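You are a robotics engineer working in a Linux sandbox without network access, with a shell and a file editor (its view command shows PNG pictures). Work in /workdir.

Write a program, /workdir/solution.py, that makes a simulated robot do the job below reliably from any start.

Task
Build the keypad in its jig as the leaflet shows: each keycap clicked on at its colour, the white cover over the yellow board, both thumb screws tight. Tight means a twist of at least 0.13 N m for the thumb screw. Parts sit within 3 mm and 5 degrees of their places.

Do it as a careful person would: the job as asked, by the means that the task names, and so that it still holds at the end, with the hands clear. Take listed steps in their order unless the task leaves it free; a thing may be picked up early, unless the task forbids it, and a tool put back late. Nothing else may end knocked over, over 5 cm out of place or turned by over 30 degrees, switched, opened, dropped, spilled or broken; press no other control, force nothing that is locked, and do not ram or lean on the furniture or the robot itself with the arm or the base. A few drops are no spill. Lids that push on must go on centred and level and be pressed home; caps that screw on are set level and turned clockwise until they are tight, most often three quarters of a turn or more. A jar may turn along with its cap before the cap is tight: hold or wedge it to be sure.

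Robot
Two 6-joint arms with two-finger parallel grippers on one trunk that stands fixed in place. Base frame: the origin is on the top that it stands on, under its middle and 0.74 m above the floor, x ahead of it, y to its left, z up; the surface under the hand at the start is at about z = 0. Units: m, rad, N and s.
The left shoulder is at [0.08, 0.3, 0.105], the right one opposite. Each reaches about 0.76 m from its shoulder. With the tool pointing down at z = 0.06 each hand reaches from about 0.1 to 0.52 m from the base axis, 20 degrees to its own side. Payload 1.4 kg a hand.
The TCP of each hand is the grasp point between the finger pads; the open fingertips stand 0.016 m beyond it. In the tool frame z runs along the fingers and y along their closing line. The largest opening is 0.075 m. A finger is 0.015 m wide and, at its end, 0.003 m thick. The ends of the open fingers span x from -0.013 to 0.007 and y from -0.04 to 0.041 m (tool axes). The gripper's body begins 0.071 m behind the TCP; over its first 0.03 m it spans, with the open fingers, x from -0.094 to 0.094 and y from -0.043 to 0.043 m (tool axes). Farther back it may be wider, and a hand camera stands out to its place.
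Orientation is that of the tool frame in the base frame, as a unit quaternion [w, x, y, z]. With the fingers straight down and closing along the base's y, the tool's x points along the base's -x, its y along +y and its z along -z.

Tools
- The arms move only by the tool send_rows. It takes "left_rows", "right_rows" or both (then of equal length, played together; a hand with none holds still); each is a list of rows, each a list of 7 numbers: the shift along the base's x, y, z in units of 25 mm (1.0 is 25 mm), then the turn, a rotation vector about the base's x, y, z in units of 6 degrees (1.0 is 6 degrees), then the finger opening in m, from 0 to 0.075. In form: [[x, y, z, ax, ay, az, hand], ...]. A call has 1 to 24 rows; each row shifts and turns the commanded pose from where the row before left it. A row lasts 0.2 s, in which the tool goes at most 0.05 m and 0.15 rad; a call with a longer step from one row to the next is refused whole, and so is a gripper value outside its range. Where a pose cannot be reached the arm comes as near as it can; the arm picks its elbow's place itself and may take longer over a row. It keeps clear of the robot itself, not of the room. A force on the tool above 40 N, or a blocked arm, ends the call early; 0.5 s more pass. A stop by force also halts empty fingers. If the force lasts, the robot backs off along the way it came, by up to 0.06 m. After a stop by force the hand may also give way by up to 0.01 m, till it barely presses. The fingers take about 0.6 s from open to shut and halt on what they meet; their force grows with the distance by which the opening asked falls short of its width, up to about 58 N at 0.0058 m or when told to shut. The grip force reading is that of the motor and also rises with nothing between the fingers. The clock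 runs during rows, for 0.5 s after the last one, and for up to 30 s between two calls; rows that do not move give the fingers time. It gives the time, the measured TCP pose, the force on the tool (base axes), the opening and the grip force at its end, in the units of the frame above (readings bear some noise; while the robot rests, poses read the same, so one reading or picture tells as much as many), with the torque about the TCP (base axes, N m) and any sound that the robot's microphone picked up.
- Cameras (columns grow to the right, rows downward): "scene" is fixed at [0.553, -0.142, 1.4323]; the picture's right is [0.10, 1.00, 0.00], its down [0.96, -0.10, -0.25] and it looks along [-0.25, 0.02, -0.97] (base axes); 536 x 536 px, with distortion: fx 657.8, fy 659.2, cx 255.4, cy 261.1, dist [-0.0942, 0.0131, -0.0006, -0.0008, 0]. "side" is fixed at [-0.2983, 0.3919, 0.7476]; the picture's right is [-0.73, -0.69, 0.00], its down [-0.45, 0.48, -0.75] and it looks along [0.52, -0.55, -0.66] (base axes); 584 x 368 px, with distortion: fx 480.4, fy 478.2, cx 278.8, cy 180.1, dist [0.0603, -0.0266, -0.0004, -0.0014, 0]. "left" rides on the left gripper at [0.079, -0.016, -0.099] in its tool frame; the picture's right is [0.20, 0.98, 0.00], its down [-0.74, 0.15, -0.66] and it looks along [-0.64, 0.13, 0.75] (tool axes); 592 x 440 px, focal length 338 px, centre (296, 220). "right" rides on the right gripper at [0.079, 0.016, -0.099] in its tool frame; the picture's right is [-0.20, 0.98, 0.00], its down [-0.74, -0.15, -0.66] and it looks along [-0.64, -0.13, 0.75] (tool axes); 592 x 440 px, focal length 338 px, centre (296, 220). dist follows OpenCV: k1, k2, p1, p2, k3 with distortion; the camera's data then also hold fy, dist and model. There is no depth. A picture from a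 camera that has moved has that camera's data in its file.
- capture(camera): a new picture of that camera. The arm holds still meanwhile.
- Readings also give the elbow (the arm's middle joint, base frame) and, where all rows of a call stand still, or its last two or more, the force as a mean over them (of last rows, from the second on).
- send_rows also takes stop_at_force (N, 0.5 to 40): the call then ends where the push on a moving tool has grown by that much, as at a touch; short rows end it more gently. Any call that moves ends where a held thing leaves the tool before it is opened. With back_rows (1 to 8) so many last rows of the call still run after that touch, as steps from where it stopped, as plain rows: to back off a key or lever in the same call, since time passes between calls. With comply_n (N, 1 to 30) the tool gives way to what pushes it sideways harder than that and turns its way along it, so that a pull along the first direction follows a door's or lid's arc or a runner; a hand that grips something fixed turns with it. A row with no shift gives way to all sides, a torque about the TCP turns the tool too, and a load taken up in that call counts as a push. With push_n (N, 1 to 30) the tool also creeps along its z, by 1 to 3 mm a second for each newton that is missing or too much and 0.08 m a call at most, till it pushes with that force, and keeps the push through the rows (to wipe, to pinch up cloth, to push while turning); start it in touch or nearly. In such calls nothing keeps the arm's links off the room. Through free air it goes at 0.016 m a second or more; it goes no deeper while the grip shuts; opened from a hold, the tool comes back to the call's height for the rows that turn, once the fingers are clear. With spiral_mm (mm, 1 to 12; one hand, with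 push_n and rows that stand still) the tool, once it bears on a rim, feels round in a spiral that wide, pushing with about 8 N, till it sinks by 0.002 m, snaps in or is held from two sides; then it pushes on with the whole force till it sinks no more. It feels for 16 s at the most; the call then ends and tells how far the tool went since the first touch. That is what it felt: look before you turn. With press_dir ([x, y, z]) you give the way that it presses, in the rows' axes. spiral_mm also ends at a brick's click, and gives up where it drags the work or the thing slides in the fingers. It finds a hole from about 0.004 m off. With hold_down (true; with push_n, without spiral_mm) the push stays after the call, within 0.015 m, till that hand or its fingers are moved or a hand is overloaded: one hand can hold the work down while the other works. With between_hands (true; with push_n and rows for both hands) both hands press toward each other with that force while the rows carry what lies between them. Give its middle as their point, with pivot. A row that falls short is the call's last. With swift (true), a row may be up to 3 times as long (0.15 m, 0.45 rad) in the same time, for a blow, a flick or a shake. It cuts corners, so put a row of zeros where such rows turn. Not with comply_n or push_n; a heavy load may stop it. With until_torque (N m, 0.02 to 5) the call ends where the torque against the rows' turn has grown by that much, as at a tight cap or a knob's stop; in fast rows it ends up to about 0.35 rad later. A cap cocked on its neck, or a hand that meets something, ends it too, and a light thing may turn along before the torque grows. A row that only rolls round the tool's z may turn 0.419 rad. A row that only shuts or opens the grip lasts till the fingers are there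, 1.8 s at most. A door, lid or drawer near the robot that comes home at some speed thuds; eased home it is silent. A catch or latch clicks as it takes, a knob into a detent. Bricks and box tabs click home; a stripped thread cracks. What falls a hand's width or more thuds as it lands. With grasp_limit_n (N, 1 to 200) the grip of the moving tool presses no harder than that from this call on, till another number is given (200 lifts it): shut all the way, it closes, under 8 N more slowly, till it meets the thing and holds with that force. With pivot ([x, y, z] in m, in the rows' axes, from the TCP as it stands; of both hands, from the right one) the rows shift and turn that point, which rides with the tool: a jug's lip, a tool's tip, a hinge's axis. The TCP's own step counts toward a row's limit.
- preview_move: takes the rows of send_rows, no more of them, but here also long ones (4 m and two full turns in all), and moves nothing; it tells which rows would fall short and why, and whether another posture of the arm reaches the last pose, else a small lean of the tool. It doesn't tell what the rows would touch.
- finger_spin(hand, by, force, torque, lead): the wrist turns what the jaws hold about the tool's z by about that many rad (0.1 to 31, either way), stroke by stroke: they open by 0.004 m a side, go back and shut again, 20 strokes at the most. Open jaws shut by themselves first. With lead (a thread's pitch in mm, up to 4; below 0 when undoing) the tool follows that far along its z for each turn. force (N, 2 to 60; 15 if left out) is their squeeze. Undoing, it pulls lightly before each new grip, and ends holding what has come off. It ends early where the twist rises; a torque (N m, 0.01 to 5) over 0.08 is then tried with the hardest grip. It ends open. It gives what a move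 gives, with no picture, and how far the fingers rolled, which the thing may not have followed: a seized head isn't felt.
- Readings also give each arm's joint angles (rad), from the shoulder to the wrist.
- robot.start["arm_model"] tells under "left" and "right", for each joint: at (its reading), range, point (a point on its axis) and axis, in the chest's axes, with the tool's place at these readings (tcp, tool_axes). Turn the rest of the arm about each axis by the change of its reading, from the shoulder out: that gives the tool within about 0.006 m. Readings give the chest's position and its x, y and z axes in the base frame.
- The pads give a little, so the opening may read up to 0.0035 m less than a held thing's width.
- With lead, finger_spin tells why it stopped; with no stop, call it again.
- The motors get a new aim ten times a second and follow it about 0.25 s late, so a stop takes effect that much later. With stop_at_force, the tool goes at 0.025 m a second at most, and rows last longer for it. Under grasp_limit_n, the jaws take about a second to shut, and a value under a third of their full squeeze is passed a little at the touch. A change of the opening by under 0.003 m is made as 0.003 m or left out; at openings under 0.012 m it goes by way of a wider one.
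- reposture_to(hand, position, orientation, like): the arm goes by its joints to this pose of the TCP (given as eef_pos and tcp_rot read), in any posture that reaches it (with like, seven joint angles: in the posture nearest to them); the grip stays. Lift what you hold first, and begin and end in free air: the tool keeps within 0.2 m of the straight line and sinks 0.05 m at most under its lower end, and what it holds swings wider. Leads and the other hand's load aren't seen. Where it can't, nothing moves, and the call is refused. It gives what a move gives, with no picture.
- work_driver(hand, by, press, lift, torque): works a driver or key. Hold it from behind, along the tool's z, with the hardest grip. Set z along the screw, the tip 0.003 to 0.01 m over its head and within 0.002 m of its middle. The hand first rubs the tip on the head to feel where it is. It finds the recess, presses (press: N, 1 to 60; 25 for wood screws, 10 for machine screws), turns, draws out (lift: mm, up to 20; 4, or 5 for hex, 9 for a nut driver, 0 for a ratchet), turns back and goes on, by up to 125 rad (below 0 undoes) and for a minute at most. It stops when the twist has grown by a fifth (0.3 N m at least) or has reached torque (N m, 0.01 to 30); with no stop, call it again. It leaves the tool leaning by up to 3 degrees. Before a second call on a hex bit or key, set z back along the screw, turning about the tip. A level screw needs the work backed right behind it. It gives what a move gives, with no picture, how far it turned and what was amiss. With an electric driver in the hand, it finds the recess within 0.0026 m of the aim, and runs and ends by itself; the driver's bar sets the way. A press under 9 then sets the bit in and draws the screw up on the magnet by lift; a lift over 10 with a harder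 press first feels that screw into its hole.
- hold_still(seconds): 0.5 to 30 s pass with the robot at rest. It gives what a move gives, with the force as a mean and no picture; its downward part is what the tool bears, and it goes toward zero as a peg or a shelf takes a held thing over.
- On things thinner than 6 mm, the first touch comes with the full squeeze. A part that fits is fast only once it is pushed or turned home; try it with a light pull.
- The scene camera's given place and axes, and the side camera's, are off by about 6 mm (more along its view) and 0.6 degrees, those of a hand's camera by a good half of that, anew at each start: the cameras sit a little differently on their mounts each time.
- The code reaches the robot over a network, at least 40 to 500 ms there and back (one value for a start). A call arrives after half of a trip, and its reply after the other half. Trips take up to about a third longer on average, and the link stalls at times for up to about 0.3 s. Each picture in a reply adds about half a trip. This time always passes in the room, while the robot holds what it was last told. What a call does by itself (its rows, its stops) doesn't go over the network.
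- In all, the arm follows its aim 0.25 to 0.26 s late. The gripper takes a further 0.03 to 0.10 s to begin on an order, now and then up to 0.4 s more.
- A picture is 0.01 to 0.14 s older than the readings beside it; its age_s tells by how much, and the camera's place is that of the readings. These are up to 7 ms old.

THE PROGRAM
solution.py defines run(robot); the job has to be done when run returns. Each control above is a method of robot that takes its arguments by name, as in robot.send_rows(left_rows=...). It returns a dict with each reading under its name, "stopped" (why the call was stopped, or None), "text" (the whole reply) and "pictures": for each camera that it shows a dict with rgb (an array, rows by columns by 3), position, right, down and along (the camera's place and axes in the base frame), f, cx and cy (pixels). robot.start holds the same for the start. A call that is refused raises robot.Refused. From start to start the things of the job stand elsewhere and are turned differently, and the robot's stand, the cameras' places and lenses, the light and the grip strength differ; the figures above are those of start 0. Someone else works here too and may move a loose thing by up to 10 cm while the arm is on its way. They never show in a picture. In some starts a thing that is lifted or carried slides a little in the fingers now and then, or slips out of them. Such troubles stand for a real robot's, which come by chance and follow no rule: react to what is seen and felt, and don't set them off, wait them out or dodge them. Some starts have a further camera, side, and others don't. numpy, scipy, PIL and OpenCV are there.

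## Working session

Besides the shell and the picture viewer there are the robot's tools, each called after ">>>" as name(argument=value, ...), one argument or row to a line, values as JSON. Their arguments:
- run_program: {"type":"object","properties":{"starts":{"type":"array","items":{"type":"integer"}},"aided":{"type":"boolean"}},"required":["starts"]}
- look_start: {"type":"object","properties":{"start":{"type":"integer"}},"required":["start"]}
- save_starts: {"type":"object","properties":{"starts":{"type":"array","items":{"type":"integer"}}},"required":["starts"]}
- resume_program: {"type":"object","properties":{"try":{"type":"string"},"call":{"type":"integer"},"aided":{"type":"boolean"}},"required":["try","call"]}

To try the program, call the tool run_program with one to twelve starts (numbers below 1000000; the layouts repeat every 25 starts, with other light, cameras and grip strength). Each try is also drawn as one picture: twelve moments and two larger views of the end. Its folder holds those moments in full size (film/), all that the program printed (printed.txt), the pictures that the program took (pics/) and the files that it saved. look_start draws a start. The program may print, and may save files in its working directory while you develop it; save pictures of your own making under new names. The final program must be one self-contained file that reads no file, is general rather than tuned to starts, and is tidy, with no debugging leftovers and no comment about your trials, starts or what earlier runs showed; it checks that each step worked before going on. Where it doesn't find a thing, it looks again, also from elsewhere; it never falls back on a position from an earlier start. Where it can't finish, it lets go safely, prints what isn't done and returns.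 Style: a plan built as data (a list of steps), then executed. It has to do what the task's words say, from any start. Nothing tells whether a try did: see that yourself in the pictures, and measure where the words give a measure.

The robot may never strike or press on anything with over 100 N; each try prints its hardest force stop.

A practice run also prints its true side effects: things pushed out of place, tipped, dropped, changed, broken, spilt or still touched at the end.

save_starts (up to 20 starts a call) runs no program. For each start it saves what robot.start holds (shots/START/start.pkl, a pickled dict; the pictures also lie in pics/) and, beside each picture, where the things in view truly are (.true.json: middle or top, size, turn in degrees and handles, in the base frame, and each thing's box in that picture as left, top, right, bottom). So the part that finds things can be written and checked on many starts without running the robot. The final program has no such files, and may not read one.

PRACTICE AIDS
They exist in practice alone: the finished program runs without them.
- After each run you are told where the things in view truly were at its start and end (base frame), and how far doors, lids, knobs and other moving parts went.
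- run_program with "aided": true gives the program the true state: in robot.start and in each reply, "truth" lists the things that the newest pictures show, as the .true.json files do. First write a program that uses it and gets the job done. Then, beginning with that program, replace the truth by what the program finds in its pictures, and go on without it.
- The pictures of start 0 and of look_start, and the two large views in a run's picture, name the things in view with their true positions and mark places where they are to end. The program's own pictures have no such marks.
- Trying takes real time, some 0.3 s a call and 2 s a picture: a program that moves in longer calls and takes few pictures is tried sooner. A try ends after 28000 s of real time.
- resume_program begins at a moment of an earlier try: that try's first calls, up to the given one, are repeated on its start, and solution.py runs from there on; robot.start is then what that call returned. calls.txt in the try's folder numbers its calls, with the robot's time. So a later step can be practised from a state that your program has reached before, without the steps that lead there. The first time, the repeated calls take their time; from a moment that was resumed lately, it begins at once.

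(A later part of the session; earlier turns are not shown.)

```bash
cd /workdir && wc -l src/*.py && cat src/00_head.py src/10_geometry.py src/20_shapes.py
```

```text
   10 src/00_head.py
   83 src/10_geometry.py
   86 src/20_shapes.py
  176 src/30_vision.py
   55 src/40_kinematics.py
  126 src/50_parts.py
  152 src/60_arm.py
  127 src/70_world.py
  217 src/72_search.py
 1032 total
from dataclasses import dataclass
from functools import lru_cache
from itertools import islice, product

import cv2
import numpy as np
from scipy.linalg import block_diag
from scipy.spatial import ConvexHull
from scipy.spatial.transform import Rotation

# ---------------------------------------------------------------- geometry

MM = 0.001
UP = np.array([0.0, 0.0, 1.0])
norm = np.linalg.norm


def unit(v):
    return v / norm(v, axis=-1, keepdims=True)


def turn(vector):
    return Rotation.from_rotvec(vector).as_matrix()


def turn_of(matrix):
    return Rotation.from_matrix(matrix).as_rotvec()


def pose(position=(0, 0, 0), rotation=None):
    T = np.eye(4)
    T[:3, 3] = position
    if rotation is not None:
        T[:3, :3] = rotation
    return T


def flat(x, y, yaw=0.0, z=0.0):
    """The pose of something that lies level."""
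    return pose((x, y, z), turn(UP * yaw))


def inverse(T):
    return pose(-T[:3, :3].T @ T[:3, 3], T[:3, :3].T)


def apply(T, points):
    return np.asarray(points) @ T[:3, :3].T + T[:3, 3]


def heading(T):
    return np.arctan2(T[1, 0], T[0, 0])


def tilt(T):
    return np.arccos(np.clip(T[2, 2], -1, 1))


def wrap(angle):
    return (angle + np.pi) % (2 * np.pi) - np.pi


def nudged(T, step):
    """T shifted and turned about its own origin by a six-vector in the parent's axes."""
    return pose(T[:3, 3] + step[:3], turn(step[3:]) @ T[:3, :3])


def difference(A, B):
    """The six-vector that nudges B into A."""
    return np.r_[A[:3, 3] - B[:3, 3], turn_of(A[:3, :3] @ B[:3, :3].T)]


def shifted(T, offset):
    return pose(T[:3, 3] + offset, T[:3, :3])


def doubt(across, up, tilting, turning):
    """The standard deviations of a pose, from mm and degrees."""
    return np.r_[np.array([across, across, up]) * MM, np.radians([tilting, tilting, turning])]


def both(rotation):
    """A rotation that acts on six-vectors."""
    return np.kron(np.eye(2), rotation)


def lever(offset):
    """What a nudge of a body does at a point of it that lies so far away."""
    matrix = np.eye(6)
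    matrix[:3, 3:] = np.cross(offset, np.eye(3))
    return matrix


# ---------------------------------------------------------------- shapes

COLOURS = dict(
    wood=(192, 163, 132), plate=(125, 125, 125), guide=(55, 85, 145), stop=(180, 48, 42),
    case=(72, 72, 76), floor=(55, 55, 59), brass=(170, 125, 35), hole=(45, 38, 32),
    yellow=(210, 162, 20), white=(222, 218, 212), steel=(135, 130, 126), stem=(205, 198, 182),
    red=(190, 50, 45), green=(48, 135, 65), blue=(48, 85, 175), orange=(222, 115, 38),
    black=(40, 38, 38), mint=(60, 160, 90), finger=(48, 45, 42), paper=(215, 206, 185),
    knurl=(200, 170, 140), metal=(135, 130, 126))
GLARE = dict(yellow=(235, 228, 215), steel=(240, 238, 235), metal=(205, 202, 196))
PALETTES = np.array([list({**COLOURS, **shiny}.values()) for shiny in ({}, GLARE, dict(metal=(66, 64, 60)))], float)
MATERIAL = {name: i for i, name in enumerate(COLOURS)}
SLABS = unit(np.array([(np.cos(a), np.sin(a), 0) for a in np.arange(8) * np.pi / 4]
                      + [UP, -UP, (0, 265, 96.5), (0, -265, 96.5)]))


def box(x, y, length, width, low, high, corner=0.0):
    """The corners of an upright block, with its vertical edges rounded."""
    steps = np.radians([0, 45, 90] if corner else [45])
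    outline = [(x + sx * (length / 2 - corner + corner * np.cos(a)), y + sy * (width / 2 - corner + corner * np.sin(a)))
               for sx in (-1, 1) for sy in (-1, 1) for a in steps]
    return np.array([(u, v, z) for u, v in outline for z in (low, high)])


def lathe(x, y, *rings, sides=20):
    """The corners of an upright round body, from its (diameter, height) rings."""
    angles = np.arange(sides) * 2 * np.pi / sides
    return np.array([(x + d / 2 * np.cos(a), y + d / 2 * np.sin(a), z) for d, z in rings for a in angles])


class Shape:
    """Convex solids, given as (corners in mm, material), with sample points along their edges."""

    def __init__(self, solids, spacing=2.5):
        solids = self.solids = list(solids)
        self.planes, self.balls, self.materials = [], [], []
        self.corners = np.vstack([corners for corners, _ in solids]) * MM
        self.radius = norm(self.corners, axis=1).max()
        self.bounds = np.array([(corners * MM @ SLABS.T).max(0) for corners, _ in solids if np.ptp(corners[:, 2]) > 0.3])
        ends, share, normals, first = [], [], [], 0
        for corners, material in solids:
            hull = ConvexHull(corners * MM)
            middle = corners.mean(0) * MM
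            self.planes.append(np.unique(hull.equations.round(7), axis=0))
            self.balls.append((middle, norm(corners * MM - middle, axis=1).max()))
            self.materials.append(MATERIAL[material])
            thin = np.ptp(corners[:, 2]) < 0.3
            for face, others in enumerate(hull.neighbors):
                for k, other in enumerate(others):
                    a, b = hull.equations[face, :3], hull.equations[other, :3]
                    if other < face or a @ b > 0.9999 or (thin and max(a[2], b[2]) < 0.9):
                        continue
                    i, j = np.delete(hull.simplices[face], k)
                    count = max(1, round(norm(corners[i] - corners[j]) / spacing))
                    for t in (np.arange(count) + 0.5) / count:
                        ends.append((first + i, first + j))
                        share.append(t)
                        normals.append((a, b))
            first += len(corners)
        self.palettes = PALETTES[[0] + [n for n in (1, 2) if (PALETTES[n] != PALETTES[0])[self.materials].any()]]
        self.ends, self.share, self.normals = np.array(ends), np.array(share)[:, None], np.array(normals)
        a, b = self.corners[self.ends[:, 0]], self.corners[self.ends[:, 1]]
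        self.points, self.tangents = a + (b - a) * self.share, unit(b - a)
        self.sharp = (self.normals[:, 0] * self.normals[:, 1]).sum(1) < 0.6

    def distance(self, points):
        """A lower bound of how far each point is from the shape."""
        return ((points @ SLABS.T)[:, None] - self.bounds).max(2).min(1)

    def cast(self, eye, rays):
        """Distance, material (-1 for none) and normal of what each unit ray meets first."""
        depth, material, normal = np.full(len(rays), np.inf), np.full(len(rays), -1), np.tile(UP, (len(rays), 1))
        for planes, (middle, radius), paint in zip(self.planes, self.balls, self.materials):
            near = np.flatnonzero((middle - eye) @ (middle - eye) - (rays @ (middle - eye)) ** 2 <= radius ** 2)
            if not len(near):
                continue
            slope = rays[near] @ planes[:, :3].T
            reach = -(planes[:, :3] @ eye + planes[:, 3]) / np.where(slope == 0, 1e-12, slope)
            entry = np.where(slope < 0, reach, -np.inf)
            face, enter = entry.argmax(1), entry.max(1)
            hit = (enter < np.where(slope < 0, np.inf, reach).min(1)) & (enter > 0) & (enter < depth[near])
            near = near[hit]
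            depth[near], material[near], normal[near] = enter[hit], paint, planes[face[hit], :3]
        return depth, material, normal
```

```bash
cd /workdir && cat src/30_vision.py src/40_kinematics.py src/50_parts.py
```

```text
# ---------------------------------------------------------------- pictures

OPPONENT = np.array([[0.17, 0.22, 0.11], [0.8, -0.8, 0.0], [0.35, 0.35, -0.7]])


def tone(rgb):
    """Brightness and two hues; differences of it do not depend on the light's strength or cast."""
    return np.log(rgb + 14.0) @ OPPONENT.T


def likeness(seen, expected):
    return 2 * (seen * expected).sum(-1) / ((seen ** 2).sum(-1) + (expected ** 2).sum(-1) + 1e-9)


class View:
    """A picture with its lens and its camera's pose."""

    def __init__(self, picture):
        self.rgb = np.ascontiguousarray(picture["rgb"], np.uint8)
        axes = np.array([picture["right"], picture["down"], picture["along"]], float).T
        self.T = pose(picture["position"], Rotation.from_matrix(axes).as_matrix())
        self.focal = np.array([picture["f"], picture.get("fy", picture["f"])])
        self.centre = np.array([picture["cx"], picture["cy"]]) - 0.5
        self.dist = np.array(picture.get("dist", np.zeros(5)), float)
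        self.free = np.zeros(self.rgb.shape[:2], np.uint8)
        self.free[3:-3, 3:-3] = 1

    def pixels(self, points):
        """Where points, given in the camera's axes, show."""
        xy = np.clip(points[..., :2] / np.maximum(points[..., 2:], 1e-3), -9, 9)
        if self.dist.any():
            k1, k2, p1, p2, k3 = self.dist
            x, y, r2 = xy[..., 0], xy[..., 1], np.minimum((xy ** 2).sum(-1), 2.5)
            gain = 1 + r2 * (k1 + r2 * (k2 + r2 * k3))
            xy = np.stack([x * gain + 2 * p1 * x * y + p2 * (r2 + 2 * x * x),
                           y * gain + p1 * (r2 + 2 * y * y) + 2 * p2 * x * y], -1)
        return xy * self.focal + self.centre

    def shows(self, pixels):
        u, v = np.moveaxis(np.rint(pixels).astype(int), -1, 0)
        return self.free[np.clip(v, 0, self.free.shape[0] - 1), np.clip(u, 0, self.free.shape[1] - 1)] > 0

    def sample(self, pixels):
        grid = pixels.reshape(len(pixels), -1, 2).astype(np.float32)
        colours = cv2.remap(self.rgb, grid, None, cv2.INTER_LINEAR, borderMode=cv2.BORDER_REPLICATE)
        return np.float32(colours).reshape(pixels.shape[:-1] + (3,))

    def tones(self):
        return cv2.transform(cv2.log(np.float32(cv2.GaussianBlur(self.rgb, (0, 0), 1.1)) + 14), OPPONENT)

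    def hide(self, points):
        """Leave out the part of the picture that these points, in the camera's axes, span."""
        if (points[:, 2] > 0).any():
            outline = cv2.convexHull(self.pixels(points).round().astype(np.int32))
            cv2.fillConvexPoly(self.free, outline, 0)
            cv2.polylines(self.free, [outline], True, 0, 6)


def render(scene, rays, palettes=PALETTES[:1]):
    """Depth and, for each palette, tone along rays, in a scene of (shape, pose in the camera's axes) on the table."""
    depth, paint, light = np.full(len(rays), np.inf), np.full(len(rays), MATERIAL["wood"]), np.ones(len(rays))
    for shape, T in scene:
        near = np.flatnonzero(norm(np.cross(rays, T[:3, 3]), axis=1) <= shape.radius)
        if len(near):
            far, material, normal = shape.cast(inverse(T)[:3, 3], rays[near] @ T[:3, :3])
            first = far < depth[near]
            near = near[first]
            depth[near], paint[near], light[near] = far[first], material[first], 0.62 + 0.38 * normal[first, 2].clip(0)
    return depth, tone(palettes[:, paint] * light[:, None])


class Outline:
    """The edges that a shape at a pose (in the camera's axes) should show, with their changes of colour."""

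    def __init__(self, view, shape, T, others=(), gap=1.5, most=600):
        self.view, eye = view, inverse(T)[:3, 3]
        facing = ((eye - shape.points)[:, None] * shape.normals).sum(-1) > 0
        seen = apply(T, shape.points)
        index = np.flatnonzero(((facing[:, 0] != facing[:, 1]) | (facing.all(1) & shape.sharp))
                               & (seen[:, 2] > 0.02) & view.shows(view.pixels(seen)))
        index = index[np.random.default_rng(0).permutation(len(index))[:3 * most]]
        rays, far = unit(seen[index]), norm(seen[index], axis=1)
        across = np.cross(rays, shape.tangents[index] @ T[:3, :3].T)
        side = across / (norm(across, axis=1, keepdims=True) + 1e-9) * gap / view.focal[0]
        depth, tones = render([(shape, T), *others], np.vstack([rays, unit(rays + side), unit(rays - side)]),
                              shape.palettes)
        (own, *beside), (_, one, other) = np.split(depth, 3), np.split(tones, 3, axis=1)
        keep = np.flatnonzero((own > far - 0.0004) & (np.minimum(*beside) > far - 0.012)
                              & (norm(one - other, axis=2)[0] > 0.12) & (norm(across, axis=1) > 0.25))[:most]
        self.changes = (one - other)[:, keep, None]
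        self.strength = norm(self.changes[0, :, 0], axis=1)
        self.points, self.tangents = shape.points[index[keep]], shape.tangents[index[keep]]
        self.side = (side * far[:, None])[keep] @ T[:3, :3]

    def project(self, T):
        """The pixels of the edge points and the normals of the edges there."""
        at, ahead, beside = (self.view.pixels(apply(T, self.points + d)) for d in (0, self.tangents * 1e-4, self.side))
        normal = unit((ahead - at)[:, ::-1] * [1, -1] + 1e-12)
        return at, normal * np.sign(((beside - at) * normal).sum(1))[:, None]

    def search(self, T, reach):
        """For each point: how far along its normal the picture has such an edge, and how alike that is."""
        at, normal = self.project(T)
        steps, rows = np.arange(-reach - 2, reach + 3), np.arange(len(at))
        line = at[:, None] + steps[:, None] * normal[:, None]
        along = (normal[:, ::-1] * [1, -1])[:, None]
        profile = sum(self.view.sample(line + k * along) for k in (-0.8, 0.8)) / 2
        ahead, behind = (profile[:, 3:-1] + profile[:, 4:]) / 2, (profile[:, 1:-3] + profile[:, :-4]) / 2
        alike = likeness(tone(ahead) - tone(behind), self.changes)
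        weights = (self.changes @ OPPONENT) / ((ahead + behind) / 2 + 14)
        slope = profile[:, 2:] - profile[:, :-2]
        before, here, after = ((s * weights).sum(-1) for s in (slope[:, :-2], slope[:, 1:-1], slope[:, 2:]))
        alike *= (here >= before) & (here > after) & (here > 0) & self.view.shows(line[:, 2:-2])
        best = (alike.max(0) * np.exp(-0.5 * (steps[2:-2] / reach) ** 2)).argmax(1)
        chosen = alike[:, rows, best].argmax(0), rows, best
        alike, before, here, after = alike[chosen], before[chosen], here[chosen], after[chosen]
        offset = steps[2:-2][best] + np.clip(0.5 * (before - after) / np.minimum(before - 2 * here + after, -1e-9), -1, 1)
        return at, normal, offset, np.where(alike > 0.3, alike, 0)

    def gradient(self, T, normal):
        """How a nudge of the pose moves each point along its normal, in pixels."""
        points = apply(T, self.points)
        pull = normal * self.view.focal / points[:, 2:]
        pull = np.c_[pull, -(pull * points[:, :2]).sum(1) / points[:, 2]]
        return np.c_[pull, np.cross(points - T[:3, 3], pull)]


@dataclass
class Fit:
    T: np.ndarray
    information: np.ndarray
    score: float = 0.0
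    count: int = 0
    sought: int = 0


def fit(view, shape, T, prior, others=(), reaches=(8, 5, 3, 2, 2), expected=None):
    """Refine a shape's pose in the camera's axes; the score is the share of its edges that are found."""
    expected = T if expected is None else expected
    for n, reach in enumerate(reaches):
        if n in (0, len(reaches) - 2):
            outline = Outline(view, shape, T, others)
        if len(outline.points) < 8:
            return Fit(T, np.zeros((6, 6)))
        _, normal, offset, alike = outline.search(T, reach)
        J, step = outline.gradient(T, normal), np.zeros(6)
        trust = alike * np.minimum(outline.strength / 0.5, 1) * min(1.0, 150 / len(alike)) / 0.6 ** 2
        for scale in (reach / 1.5, reach / 2.5, reach / 3.5, reach / 3.5):
            weight = trust / (1 + ((offset - J @ step) / scale) ** 2) ** 2
            information = J.T @ (J * weight[:, None])
            step = np.linalg.solve(information + prior, J.T @ (weight * offset) + prior @ difference(expected, T))
        T = nudged(T, step)
    found = (alike > 0) & (abs(offset - J @ step) < 1.0)
    strength = np.minimum(outline.strength, 0.6)
    return Fit(T, information, float(strength @ found / strength.sum()), int(found.sum()), len(found))


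def best_shifts(view, shape, T, reach, others=()):
    """Slide the shape's outline over the picture: the pose where it matches best, and how well."""
    outline = Outline(view, shape, T, others, gap=2.0, most=160)
    if len(outline.points) < 8:
        return T, 0.0
    tones, (at, normal) = view.tones(), outline.project(T)
    steps = np.arange(-reach, reach + 1, 2.0)
    shifts = np.stack(np.meshgrid(steps, steps), -1).reshape(-1, 2)
    grid = (at[:, None] + shifts).astype(np.float32)
    one, other = (cv2.remap(tones, grid + np.float32(k * normal[:, None]), None, cv2.INTER_LINEAR,
                            borderMode=cv2.BORDER_REPLICATE) for k in (2.5, -2.5))
    alike = likeness(one - other, np.float32(outline.changes)).max(0).clip(0) ** 2
    score = np.where(view.shows(grid), alike, 0.1).mean(0)
    best = (score * (1 - 0.15 * (shifts ** 2).sum(1) / reach ** 2)).argmax()
    middle = apply(T, outline.points).mean(0)
    goal = middle + np.r_[shifts[best] / view.focal * middle[2], 0]
    return pose(rotation=turn(np.cross(unit(middle), unit(goal)))) @ T, float(score[best])


# ---------------------------------------------------------------- arm kinematics

SIDES = dict(left=1, right=-1)
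AXES = np.eye(3)[[2, 1, 1, 1, 0, 2]]
LINKS = np.array([(0.02, 0, 0), (0, 0, 0.264), (-0.06, 0, 0.245), (0, 0, 0.074), (0, 0, 0), (0.044, 0, 0.1663)])
LIMITS = np.array([(-2.58, 2.58), (-1.53, 2.05), (0.3, 3.05), (-1.535, 1.535), (-1.53, 1.53), (-2.059, 2.059)])
FOREARM, KINK = np.hypot(*LINKS[2, ::2]), np.arctan2(*LINKS[2, ::2])
DOWN = np.diag([-1.0, 1.0, -1.0])


def shoulder(side):
    return np.array([0.06, 0.3 * SIDES[side], 0.105])


def link_frames(side, joints, flaws=None):
    """The poses at the six joints and, last, of the tool; each can have a small flaw, in its own axes."""
    frames, T = [], pose(shoulder(side))
    for n, rotation in enumerate(turn(AXES * joints[:, None])):
        frames.append(T if flaws is None else T @ flaws[n])
        T = frames[-1] @ pose(rotation @ LINKS[n], rotation)
    return frames + [T if flaws is None else T @ flaws[6]]


def posture_of(side, T):
    """A tool pose as swing, radius of the wrist, height of the tool, pitch, sideways lean and roll."""
    x, y, _ = apply(T, -LINKS[5]) - shoulder(side)
    radius = np.hypot(x, y)
    out, across = (x * T[0, :3] + y * T[1, :3]) / radius, (x * T[1, :3] - y * T[0, :3]) / radius
    return np.array([np.arctan2(y, x), radius, T[2, 3], np.arctan2(out[2], T[2, 2]) % (2 * np.pi),
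                     -np.arcsin(np.clip(across[2], -1, 1)), np.arctan2(across[0], across[1])])


def pose_of(side, posture):
    swing, radius, height, pitch, lean, roll = posture
    rotation = Rotation.from_euler("ZYX", (swing, pitch, lean)).as_matrix() @ turn(UP * roll)
    x, y, _ = shoulder(side) + radius * np.array([np.cos(swing), np.sin(swing), 0]) + rotation @ LINKS[5]
    return pose((x, y, height), rotation)


def joints_for(side, T):
    """The joint angles that put the tool at T; where it is too far, the elbow is past its limit."""
    swing, radius, height, pitch, lean, roll = posture_of(side, T)
    r = radius - LINKS[0, 0] - LINKS[3, 2] * np.sin(pitch)
    z = height - T[2, :3] @ LINKS[5] - shoulder(side)[2] - LINKS[3, 2] * np.cos(pitch)
    upper = LINKS[1, 2]
    bend = np.arccos(np.clip((r * r + z * z - upper ** 2 - FOREARM ** 2) / (2 * upper * FOREARM), -1, 1))
    lift = np.arctan2(r, z) - np.arctan2(FOREARM * np.sin(bend), upper + FOREARM * np.cos(bend))
    return np.array([swing, lift, bend - KINK, pitch - lift - bend + KINK, lean, roll])


def slack(joints):
    """How far the joints are from their nearest limit, in rad."""
    return min((joints - LIMITS[:, 0]).min(), (LIMITS[:, 1] - joints).min())


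# ---------------------------------------------------------------- the parts, in mm, with +x toward the cable gland

KEY_COLOURS = ("red", "green", "blue", "orange", "black")
KEYS = [(colour, -74 + 32 * n, y) for n, colour in enumerate(KEY_COLOURS) for y in (-12.5, 12.5)]
ENDS = (-1, 1)


def guide(middle, length, face, top, across=False):
    """A chamfered block of the jig, whose inner face is that far from the jig's middle."""
    profile = [(0, 8), (0, top - 2), (2.6, top), (9.8, top), (9.8, 8)]
    corners = np.array([(middle + end * length / 2, face + np.sign(face) * u, z) for end in ENDS for u, z in profile])
    return corners[:, [1, 0, 2]] if across else corners


def mark(x, y, diameter, z, sides=20):
    return lathe(x, y, (diameter, z), (diameter, z + 0.02), sides=sides), "hole"


def jig_solids():
    yield box(0, 0, 300, 99.6, 0, 8), "plate"
    yield guide(0, 49.8, -123, 17.6, across=True), "stop"
    for end in ENDS:
        yield guide(18 * end, 13.8, 123, 15.8, across=True), "guide"
        for side in ENDS:
            yield guide(95.2 * end, 29.8, 28.9 * side, 15.8), "guide"


def case_solids():
    yield box(0, 0, 244, 56, 0, 2.5, 4), "floor"
    for end in ENDS:
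        yield box(0, 26.5 * end, 238, 3, 0, 12), "case"
        yield box(120.5 * end, 0, 3, 50, 0, 12), "case"
        yield box(116.5 * end, 0, 4.3, 47.6, 2, 17), "case"
        yield lathe(106 * end, 0, (12, 2), (12, 30.4)), "case"
        yield lathe(106 * end, 0, (12, 30.4), (12, 30.5)), "brass"
        yield mark(106 * end, 0, 5.2, 30.5, 12)
        for x in (-88, 0, 88):
            yield lathe(x, 14.5 * end, (8.8, 2), (8.8, 18), sides=16), "case"


def board_solids():
    yield box(0, 0, 190, 46, 0, 1.6), "yellow"
    yield box(76, 2.9, 8.8, 26, 1.6, 11.4), "mint"
    for end in ENDS:
        yield mark(88 * end, -14.1, 4.0, 1.6, 12)
    for colour, x, y in KEYS:
        yield box(x, y, 21.2, 18, 1.6, 1.62, 1.5), colour
        yield box(x, y, 11.9, 11.9, 1.6, 5.35), "black"
        yield box(x, y, 11.9, 11.9, 5.35, 5.4), "steel"
        yield lathe(x, y, (4, 5.4), (4, 8.9), (2.5, 10.4), sides=8), "stem"


def cover_solids():
    yield box(0, 0, 244, 56, 0, 23, 4), "white"
    for end in ENDS:
        yield mark(106 * end, 0, 6.7, 23, 12)
    for colour, x, y in KEYS:
        yield mark(x, y, 16.7, 23)
    for colour, x, y in KEYS[::2]:
        yield box(x, 0, 21.8, 3, 23, 23.02), colour


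def cap_solids(colour):
    yield lathe(0, 0, (15, 0), (15, 14.5), (14.2, 15.6), (12.5, 16), sides=28), colour


def screw_solids():
    yield lathe(0, 0, (5, 0), (5, 10), sides=8), "steel"
    yield lathe(0, 0, (17.8, 10), (17.8, 25.9), sides=28), "knurl"
    yield lathe(0, 0, (17.8, 25.9), (17.8, 26), sides=28), "metal"


def block_solids():
    yield box(0, 0, 90, 36, 0, 14), "guide"


def rest_solids():
    yield box(0, 0, 170, 50, 0, 4), "case"
    for end in ENDS:
        yield box(62 * end, 0, 14, 54, 0, 13), "case"


def leaflet_solids():
    yield np.vstack([box(0, 0, 420, 193, 0, 1), box(0, 0, 420, 1, 264, 265)]), "paper"


def finger_solids(width):
    sections = [(5, -5.2, 0.3, 3.25, 16.2), (6, -26, 0.4, 6.9, -10), (6, -62, 4, 25.6, -55), (6, -90, 4, 33, -66)]
    for side in ENDS:
        rings = [[(x, side * (width / 2 + y), z) for x, y in ((near, gap), (near, back), (far, gap), (far, gap + 1.5))]
                 for near, far, gap, back, z in sections]
        for ring, following in zip(rings, rings[1:]):
            yield np.array(ring + following), "finger"


@dataclass(eq=False)
class Kind:
    """A sort of thing: the height at which it shows, its width in the fingers and their tips' height on it."""
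    name: str
    shape: Shape
    level: float = 0.008
    width: float = 0.0
    tips: float = 0.0
    round: bool = False


JIG = Kind("jig", Shape(jig_solids()))
LEAFLET = Kind("leaflet", Shape(leaflet_solids(), 6.0))
BLOCK = Kind("screw block", Shape(block_solids()))
REST = Kind("board rest", Shape(rest_solids()))
CASE = Kind("case", Shape(case_solids()), 0.008, 0.056, 0.004)
BOARD = Kind("board", Shape(board_solids()), 0.017, 0.046, -0.003)
COVER = Kind("cover", Shape(cover_solids()), 0.025, 0.056, 0.008)
SCREW = Kind("thumb screw", Shape(screw_solids(), 1.0), 0.025, 0.018, 0.015, True)
CAPS = {colour: Kind(colour + " keycap", Shape(cap_solids(colour), 1.0), 0.008, 0.015, 0.007, True) for colour in KEY_COLOURS}

# The robot's own bulk. The solids of an arm are listed by the joint in whose frame they are fixed.
FEET = [(0.06, -0.3, 0.085, 0.21), (0.06, 0.3, 0.085, 0.21), (0.0, 0.0, 0.1, 0.1)]
POLE = [lathe(0, 0, (96, 0), (96, 36)), lathe(0, 0, (66, 36), (66, 118))] + [
    np.vstack([lathe(25 - 0.29 * z, 0, (36, z), sides=8) for z in (low, low + 70)]) for low in range(110, 750, 70)]
LINK_SOLIDS = {0: [box(0, 0, 76, 204, -105, -99), lathe(0, 0, (72, -105), (72, 32), sides=8)],
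               2: [box(0, 0, 56, 60, -294, -40, 12), box(0, 0, 76, 84, -40, 40, 12)],
               3: [box(60, 0, 76, 84, -283, -205, 12), box(0, 0, 60, 84, -275, -205, 12), box(0, 0, 54, 64, -205, 32, 12)],
               4: [box(-31, 0, 122, 62, -30, 30, 8), box(0, 0, 60, 70, -74, -30, 8)],
               6: [lathe(-44, 0, (64, -136), (64, -95), sides=8), box(-40, 0, 100, 140, -95, -60),
                   box(35, 0, 60, 20, -112, -90), box(83, 0, 44, 74, -118, -82)]}
```

```bash
cd /workdir && cat src/60_arm.py src/70_world.py
```

```text
# ---------------------------------------------------------------- the cameras and the arms

STICTION = np.array([2.0, 3.5, 4.0, 4.5, 6.0, 7.0]) * 0.001
OPEN = 0.075


class FixedCamera:
    """A camera on a stand, whose true pose is a little off the given one."""

    doubt, mount = doubt(6, 10, 0.6, 0.6), np.eye(4)

    def __init__(self, robot, name, arms):
        self.robot, self.name, self.arms, self.error = robot, name, arms, np.zeros(6)
        self.given = View(robot.start["pictures"][name]).T

    def frames(self, joints):
        return [self.given @ nudged(np.eye(4), self.error)]

    def correct(self, step):
        self.error += step

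    def capture(self):
        return self.view_of(self.robot.capture(camera=self.name)["pictures"][self.name])

    def view_of(self, picture):
        """The picture as a view in which the robot is masked."""
        view = View(picture)
        view.eye, view.joints = self, None
        parts = [apply(T, corners * MM) for arm in self.arms for n, T in enumerate(arm.frames(arm.joints))
                 for corners in LINK_SOLIDS.get(n, []) + [corners for corners, _ in finger_solids(arm.width / MM) if n == 6]]
        for corners in parts + [corners * MM for corners in POLE]:
            view.hide(apply(inverse(self.given), corners))
        return view


class Arm:
    """One arm. Its poses are true ones: the readings, corrected by the flaws that the pictures reveal."""

    # Flaws at the base, at five joints, at the tool, and a last one that wanders as the arm moves.
    doubt = (np.array([(7, 7, 5, 1.1, 1.1, 1.6)] + [(0.3, 0.3, 0.3, 0.3, 1.5, 0.3)] * 3 + [
        (0.3, 0.3, 0.3, 1.5, 0.3, 0.3), (0.3, 0.3, 0.3, 0.3, 0.3, 1.5), (0.7, 0.7, 0.7, 0.25, 0.25, 0.25),
        (0.7, 0.7, 0.7, 0.2, 0.2, 0.2)]) * doubt(1, 1, 1, 1)).ravel()

    def __init__(self, robot, side):
        self.robot, self.side, self.error, self.held = robot, side, np.zeros((8, 6)), None
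        self.note(robot.start)
        self.aim, self.opening, self.last_seen = self.joints.copy(), min(self.width, OPEN), self.joints
        self.mount = inverse(self.reading) @ View(robot.start["pictures"][side]).T

    def note(self, reply):
        w, *xyz = reply[self.side + "_tcp_rot"]
        self.reading = pose(reply[self.side + "_eef_pos"], Rotation.from_quat([*xyz, w]).as_matrix())
        self.joints = joints_for(self.side, self.reading)
        self.width, self.force = reply[self.side + "_width"], np.array(reply[self.side + "_ft_force"])
        self.reply = reply

    def frames(self, joints):
        flaws = [pose(shift, rotation) for shift, rotation in zip(self.error[:, :3], turn(self.error[:, 3:]))]
        frames = link_frames(self.side, joints, flaws)
        return frames + [frames[-1] @ flaws[-1]]

    def correct(self, step):
        self.error += step.reshape(-1, 6)

    @property
    def T(self):
        return self.frames(self.joints)[-1]

    def joints_at(self, T):
        """The joint readings at which the tool truly is at T."""
        nominal = T
        for _ in range(4):
            joints = joints_for(self.side, nominal)
            nominal = nudged(link_frames(self.side, joints)[-1], difference(T, self.frames(joints)[-1]))
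        return joints_for(self.side, nominal)

    def calibrate(self, picture):
        """Find from the open fingers where the camera truly sits; tells how well they matched."""
        view, fingers, given = View(picture), Shape(finger_solids(self.width / MM), 1.0), inverse(self.mount)
        view.free[300:] = 0
        rough = pose(best_shifts(view, fingers, given, 30)[0][:3, 3], given[:3, :3])
        found = fit(view, fingers, rough, np.diag(doubt(5, 5, 0.25, 0.25) ** -2), (), (12, 10, 8, 6, 4, 3, 2), given)
        if found.score > 0.7:
            self.mount = inverse(found.T)
        return found.score

    def capture(self):
        return self.view_of(self.robot.capture(camera=self.side)["pictures"][self.side])

    def view_of(self, picture):
        """The picture as a view in which the hand itself is masked."""
        view = View(picture)
        view.eye, view.joints = self, self.joints
        for corners in [corners for corners, _ in finger_solids(self.width / MM)] + [box(-40, 0, 100, 150, -90, -63)]:
            view.hide(apply(inverse(self.mount), corners * MM))
        return view

    def play(self, poses, still=1, **options):
        """Send the commanded pose through these nominal poses; tells why it stopped early, if it did."""
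        last, rows = link_frames(self.side, self.aim)[-1], []
        for T in poses:
            step = difference(T, last)
            rows.append([*(step[:3] / 0.025), *(np.degrees(step[3:]) / 6), self.opening])
            last = T
        rows += [[0.0] * 6 + [self.opening]] * still
        for first in range(0, len(rows), 24):
            self.note(self.robot.send_rows(**{self.side + "_rows": rows[first:first + 24]}, **options))
            if self.reply["stopped"]:
                self.aim = self.joints
                return self.reply["stopped"]
        self.aim = joints_for(self.side, last)

    def command(self, joints):
        """What to command so that friction leaves the joints there."""
        way, lag = joints - self.joints, self.aim - self.joints
        sign = np.sign(way)
        needed = np.where(abs(way) > 0.02, STICTION, np.clip(sign * lag, 0.6 * STICTION, 2 * STICTION))
        return np.where(abs(way) > 0.25 * STICTION, joints + sign * needed, self.aim + way)

    def move(self, T, speed=1.0, straight=True, **options):
        """Go to T through free air."""
        before = self.joints
        start, goal = (link_frames(self.side, q)[-1] for q in (self.aim, self.command(self.joints_at(T))))
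        stopped = self.play(path(self.side, start, goal, speed, straight), **options)
        moved = self.joints - before
        bias = (self.aim - self.joints - STICTION * np.sign(moved)) * (abs(moved) > 0.015)
        self.aim = self.aim - bias + np.clip(0.7 * bias, -STICTION, STICTION)
        return stopped

    def settle(self, T, points=((0, 0, 0.016),), within=0.0006, tries=3):
        """Correct until these points of the tool are where T puts them."""
        for _ in range(tries):
            if norm(apply(self.T, points) - apply(T, points), axis=1).max() < within:
                break
            self.move(T)


def path(side, start, goal, speed=1.0, straight=True):
    """Poses from start to goal, a row apart, easing in and out: on a line, or swinging with the arm."""
    step, a, b = difference(goal, start), posture_of(side, start), posture_of(side, goal)

    def at(share):
        return nudged(start, step * share) if straight else pose_of(side, a + (b - a) * share)

    probes = [at(share) for share in np.linspace(0, 1, 7)]
    pieces = np.array([difference(B, A) for A, B in zip(probes, probes[1:])])
    rows = 6 * max(norm(pieces[:, :3], axis=1).max() / 0.045, norm(pieces[:, 3:], axis=1).max() / 0.14) / speed
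    pace = np.ones(max(1, int(np.ceil(rows))) + (rows > 1))
    pace[[0, -1]] = 0.5
    return [at(share) for share in np.cumsum(pace) / pace.sum()]


# ---------------------------------------------------------------- what is known of the table

class Thing:
    """A part: at pose T on the table, or at pose grip in the tool frame of its holder."""

    def __init__(self, kind, T, doubt):
        self.kind, self.T, self.doubt, self.holder, self.grip = kind, T, doubt, None, None

    def correct(self, step):
        self.T = nudged(self.T, step)

    @property
    def place(self):
        return self.holder.T @ self.grip if self.holder else self.T


def fit_noise(view, shape, T):
    """The covariance of a fit's errors that more edge points would not average out."""
    pixel = norm(T[:3, 3]) / view.focal[0]
    blur = 0.5 * pixel / shape.radius
    return block_diag(np.eye(3) * (0.0001 + 0.3 * pixel) ** 2 + np.outer(T[:3, 3], T[:3, 3]) * blur ** 2,
                      np.eye(3) * (0.0015 + blur) ** 2)


class World:
    """One Kalman filter over the flaws of the arms and cameras and the poses of the things."""

    def __init__(self, eyes):
        self.cov, self.slots, self.things = np.zeros((0, 0)), {}, []
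        for eye in eyes:
            self.enrol(eye)

    def enrol(self, member):
        self.slots[member] = np.arange(len(member.doubt)) + len(self.cov)
        self.cov = block_diag(self.cov, np.diag(member.doubt ** 2))

    def add(self, kind, T, doubt):
        thing = Thing(kind, T, doubt)
        self.enrol(thing)
        self.things.append(thing)
        return thing

    def forget(self, thing):
        self.things.remove(thing)
        del self.slots[thing]
        kept = np.concatenate(list(self.slots.values()))
        self.cov = self.cov[np.ix_(kept, kept)]
        self.slots = {member: np.searchsorted(kept, slots) for member, slots in self.slots.items()}

    def of(self, kind):
        return [thing for thing in self.things if thing.kind is kind]

    def fade(self, slots, share, doubt):
        """Keep only a share of what was learnt about these states, and add doubt."""
        self.cov[slots] *= share
        self.cov[:, slots] *= share
        self.cov[slots, slots] += doubt ** 2

    def relocate(self, thing, T, doubt):
        thing.T = T
        self.fade(self.slots[thing], 0.0, doubt)

    def loosen(self, thing, doubt):
        self.fade(self.slots[thing], 1.0, doubt)

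    def camera(self, view):
        return view.eye.frames(view.joints)[-1] @ view.eye.mount

    def scene(self, view, without=None):
        """The things as shapes in the camera's axes."""
        into = inverse(self.camera(view))
        return [(thing.kind.shape, inverse(view.eye.mount) @ thing.grip if thing.holder is view.eye else into @ thing.place)
                for thing in self.things if thing is not without]

    def wander(self, view):
        arm = view.eye
        if view.joints is not None and view.joints is not arm.last_seen:
            share = np.exp(-0.05 - norm(view.joints - arm.last_seen) / 0.4)
            arm.error[-1] *= share
            self.fade(self.slots[arm][-6:], share, arm.doubt[-6:] * np.sqrt(1 - share ** 2))
            arm.last_seen = view.joints

    def match(self, view, thing, T, cov):
        """Fit the thing near pose T in the camera's axes, where cov tells how far off that may be."""
        shape, others, scale = thing.kind.shape, self.scene(view, thing), view.focal[0] / max(norm(T[:3, 3]), 0.1)
        sideways = np.eye(3) - np.outer(unit(T[:3, 3]), unit(T[:3, 3]))
        slide = np.sqrt(np.linalg.eigvalsh(sideways @ cov[:3, :3] @ sideways)[-1])
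        reach = 2.5 * scale * np.hypot(slide, 0.5 * shape.radius * np.sqrt(np.trace(cov[3:, 3:])))
        rough = best_shifts(view, shape, T, int(min(reach, 50)), others)[0] if reach > 9 else T
        found = fit(view, shape, rough, np.linalg.inv(cov), others, (8, 5, 3, 2, 2) if reach > 5 else (5, 3, 2, 2), T)
        step = difference(found.T, T)
        if step @ np.linalg.solve(cov, step) > 36 or found.count < 12:
            found.score = 0.0
        return found

    def observe(self, view, thing, least=0.5):
        """Correct all beliefs by where the view shows the thing, if it does; gives the fit."""
        self.wander(view)
        camera = self.camera(view)
        T, H = inverse(camera) @ thing.T, np.zeros((6, len(self.cov)))
        H[:, self.slots[thing]] = np.eye(6)
        H[:, self.slots[view.eye]] = -np.hstack([lever(thing.T[:3, 3] - F[:3, 3]) @ both(F[:3, :3])
                                                 for F in view.eye.frames(view.joints)])
        H = both(camera[:3, :3].T) @ H
        link = self.cov @ H.T
        cov = H @ link + fit_noise(view, thing.kind.shape, T)
        found = self.match(view, thing, T, cov)
        if found.score >= least:
            step = link @ np.linalg.solve(cov, difference(found.T, T))
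            for member, slots in self.slots.items():
                member.correct(step[slots])
            self.cov -= link @ found.information @ np.linalg.solve(np.eye(6) + cov @ found.information, link.T)
            self.cov = (self.cov + self.cov.T) / 2
        return found

    def observe_held(self, view, thing, slip, least=0.5):
        """Correct the grip by where the view shows the held thing; slip is its doubt in the tool's axes."""
        into = inverse(view.eye.mount)
        axes = both(into[:3, :3]) @ lever(thing.grip[:3, 3] - (0, 0, 0.012)) * slip
        T = into @ thing.grip
        cov = axes @ axes.T + fit_noise(view, thing.kind.shape, T)
        found = self.match(view, thing, T, cov)
        if found.score >= least:
            thing.grip = view.eye.mount @ nudged(T, axes @ axes.T @ np.linalg.solve(cov, difference(found.T, T)))
        return found
```

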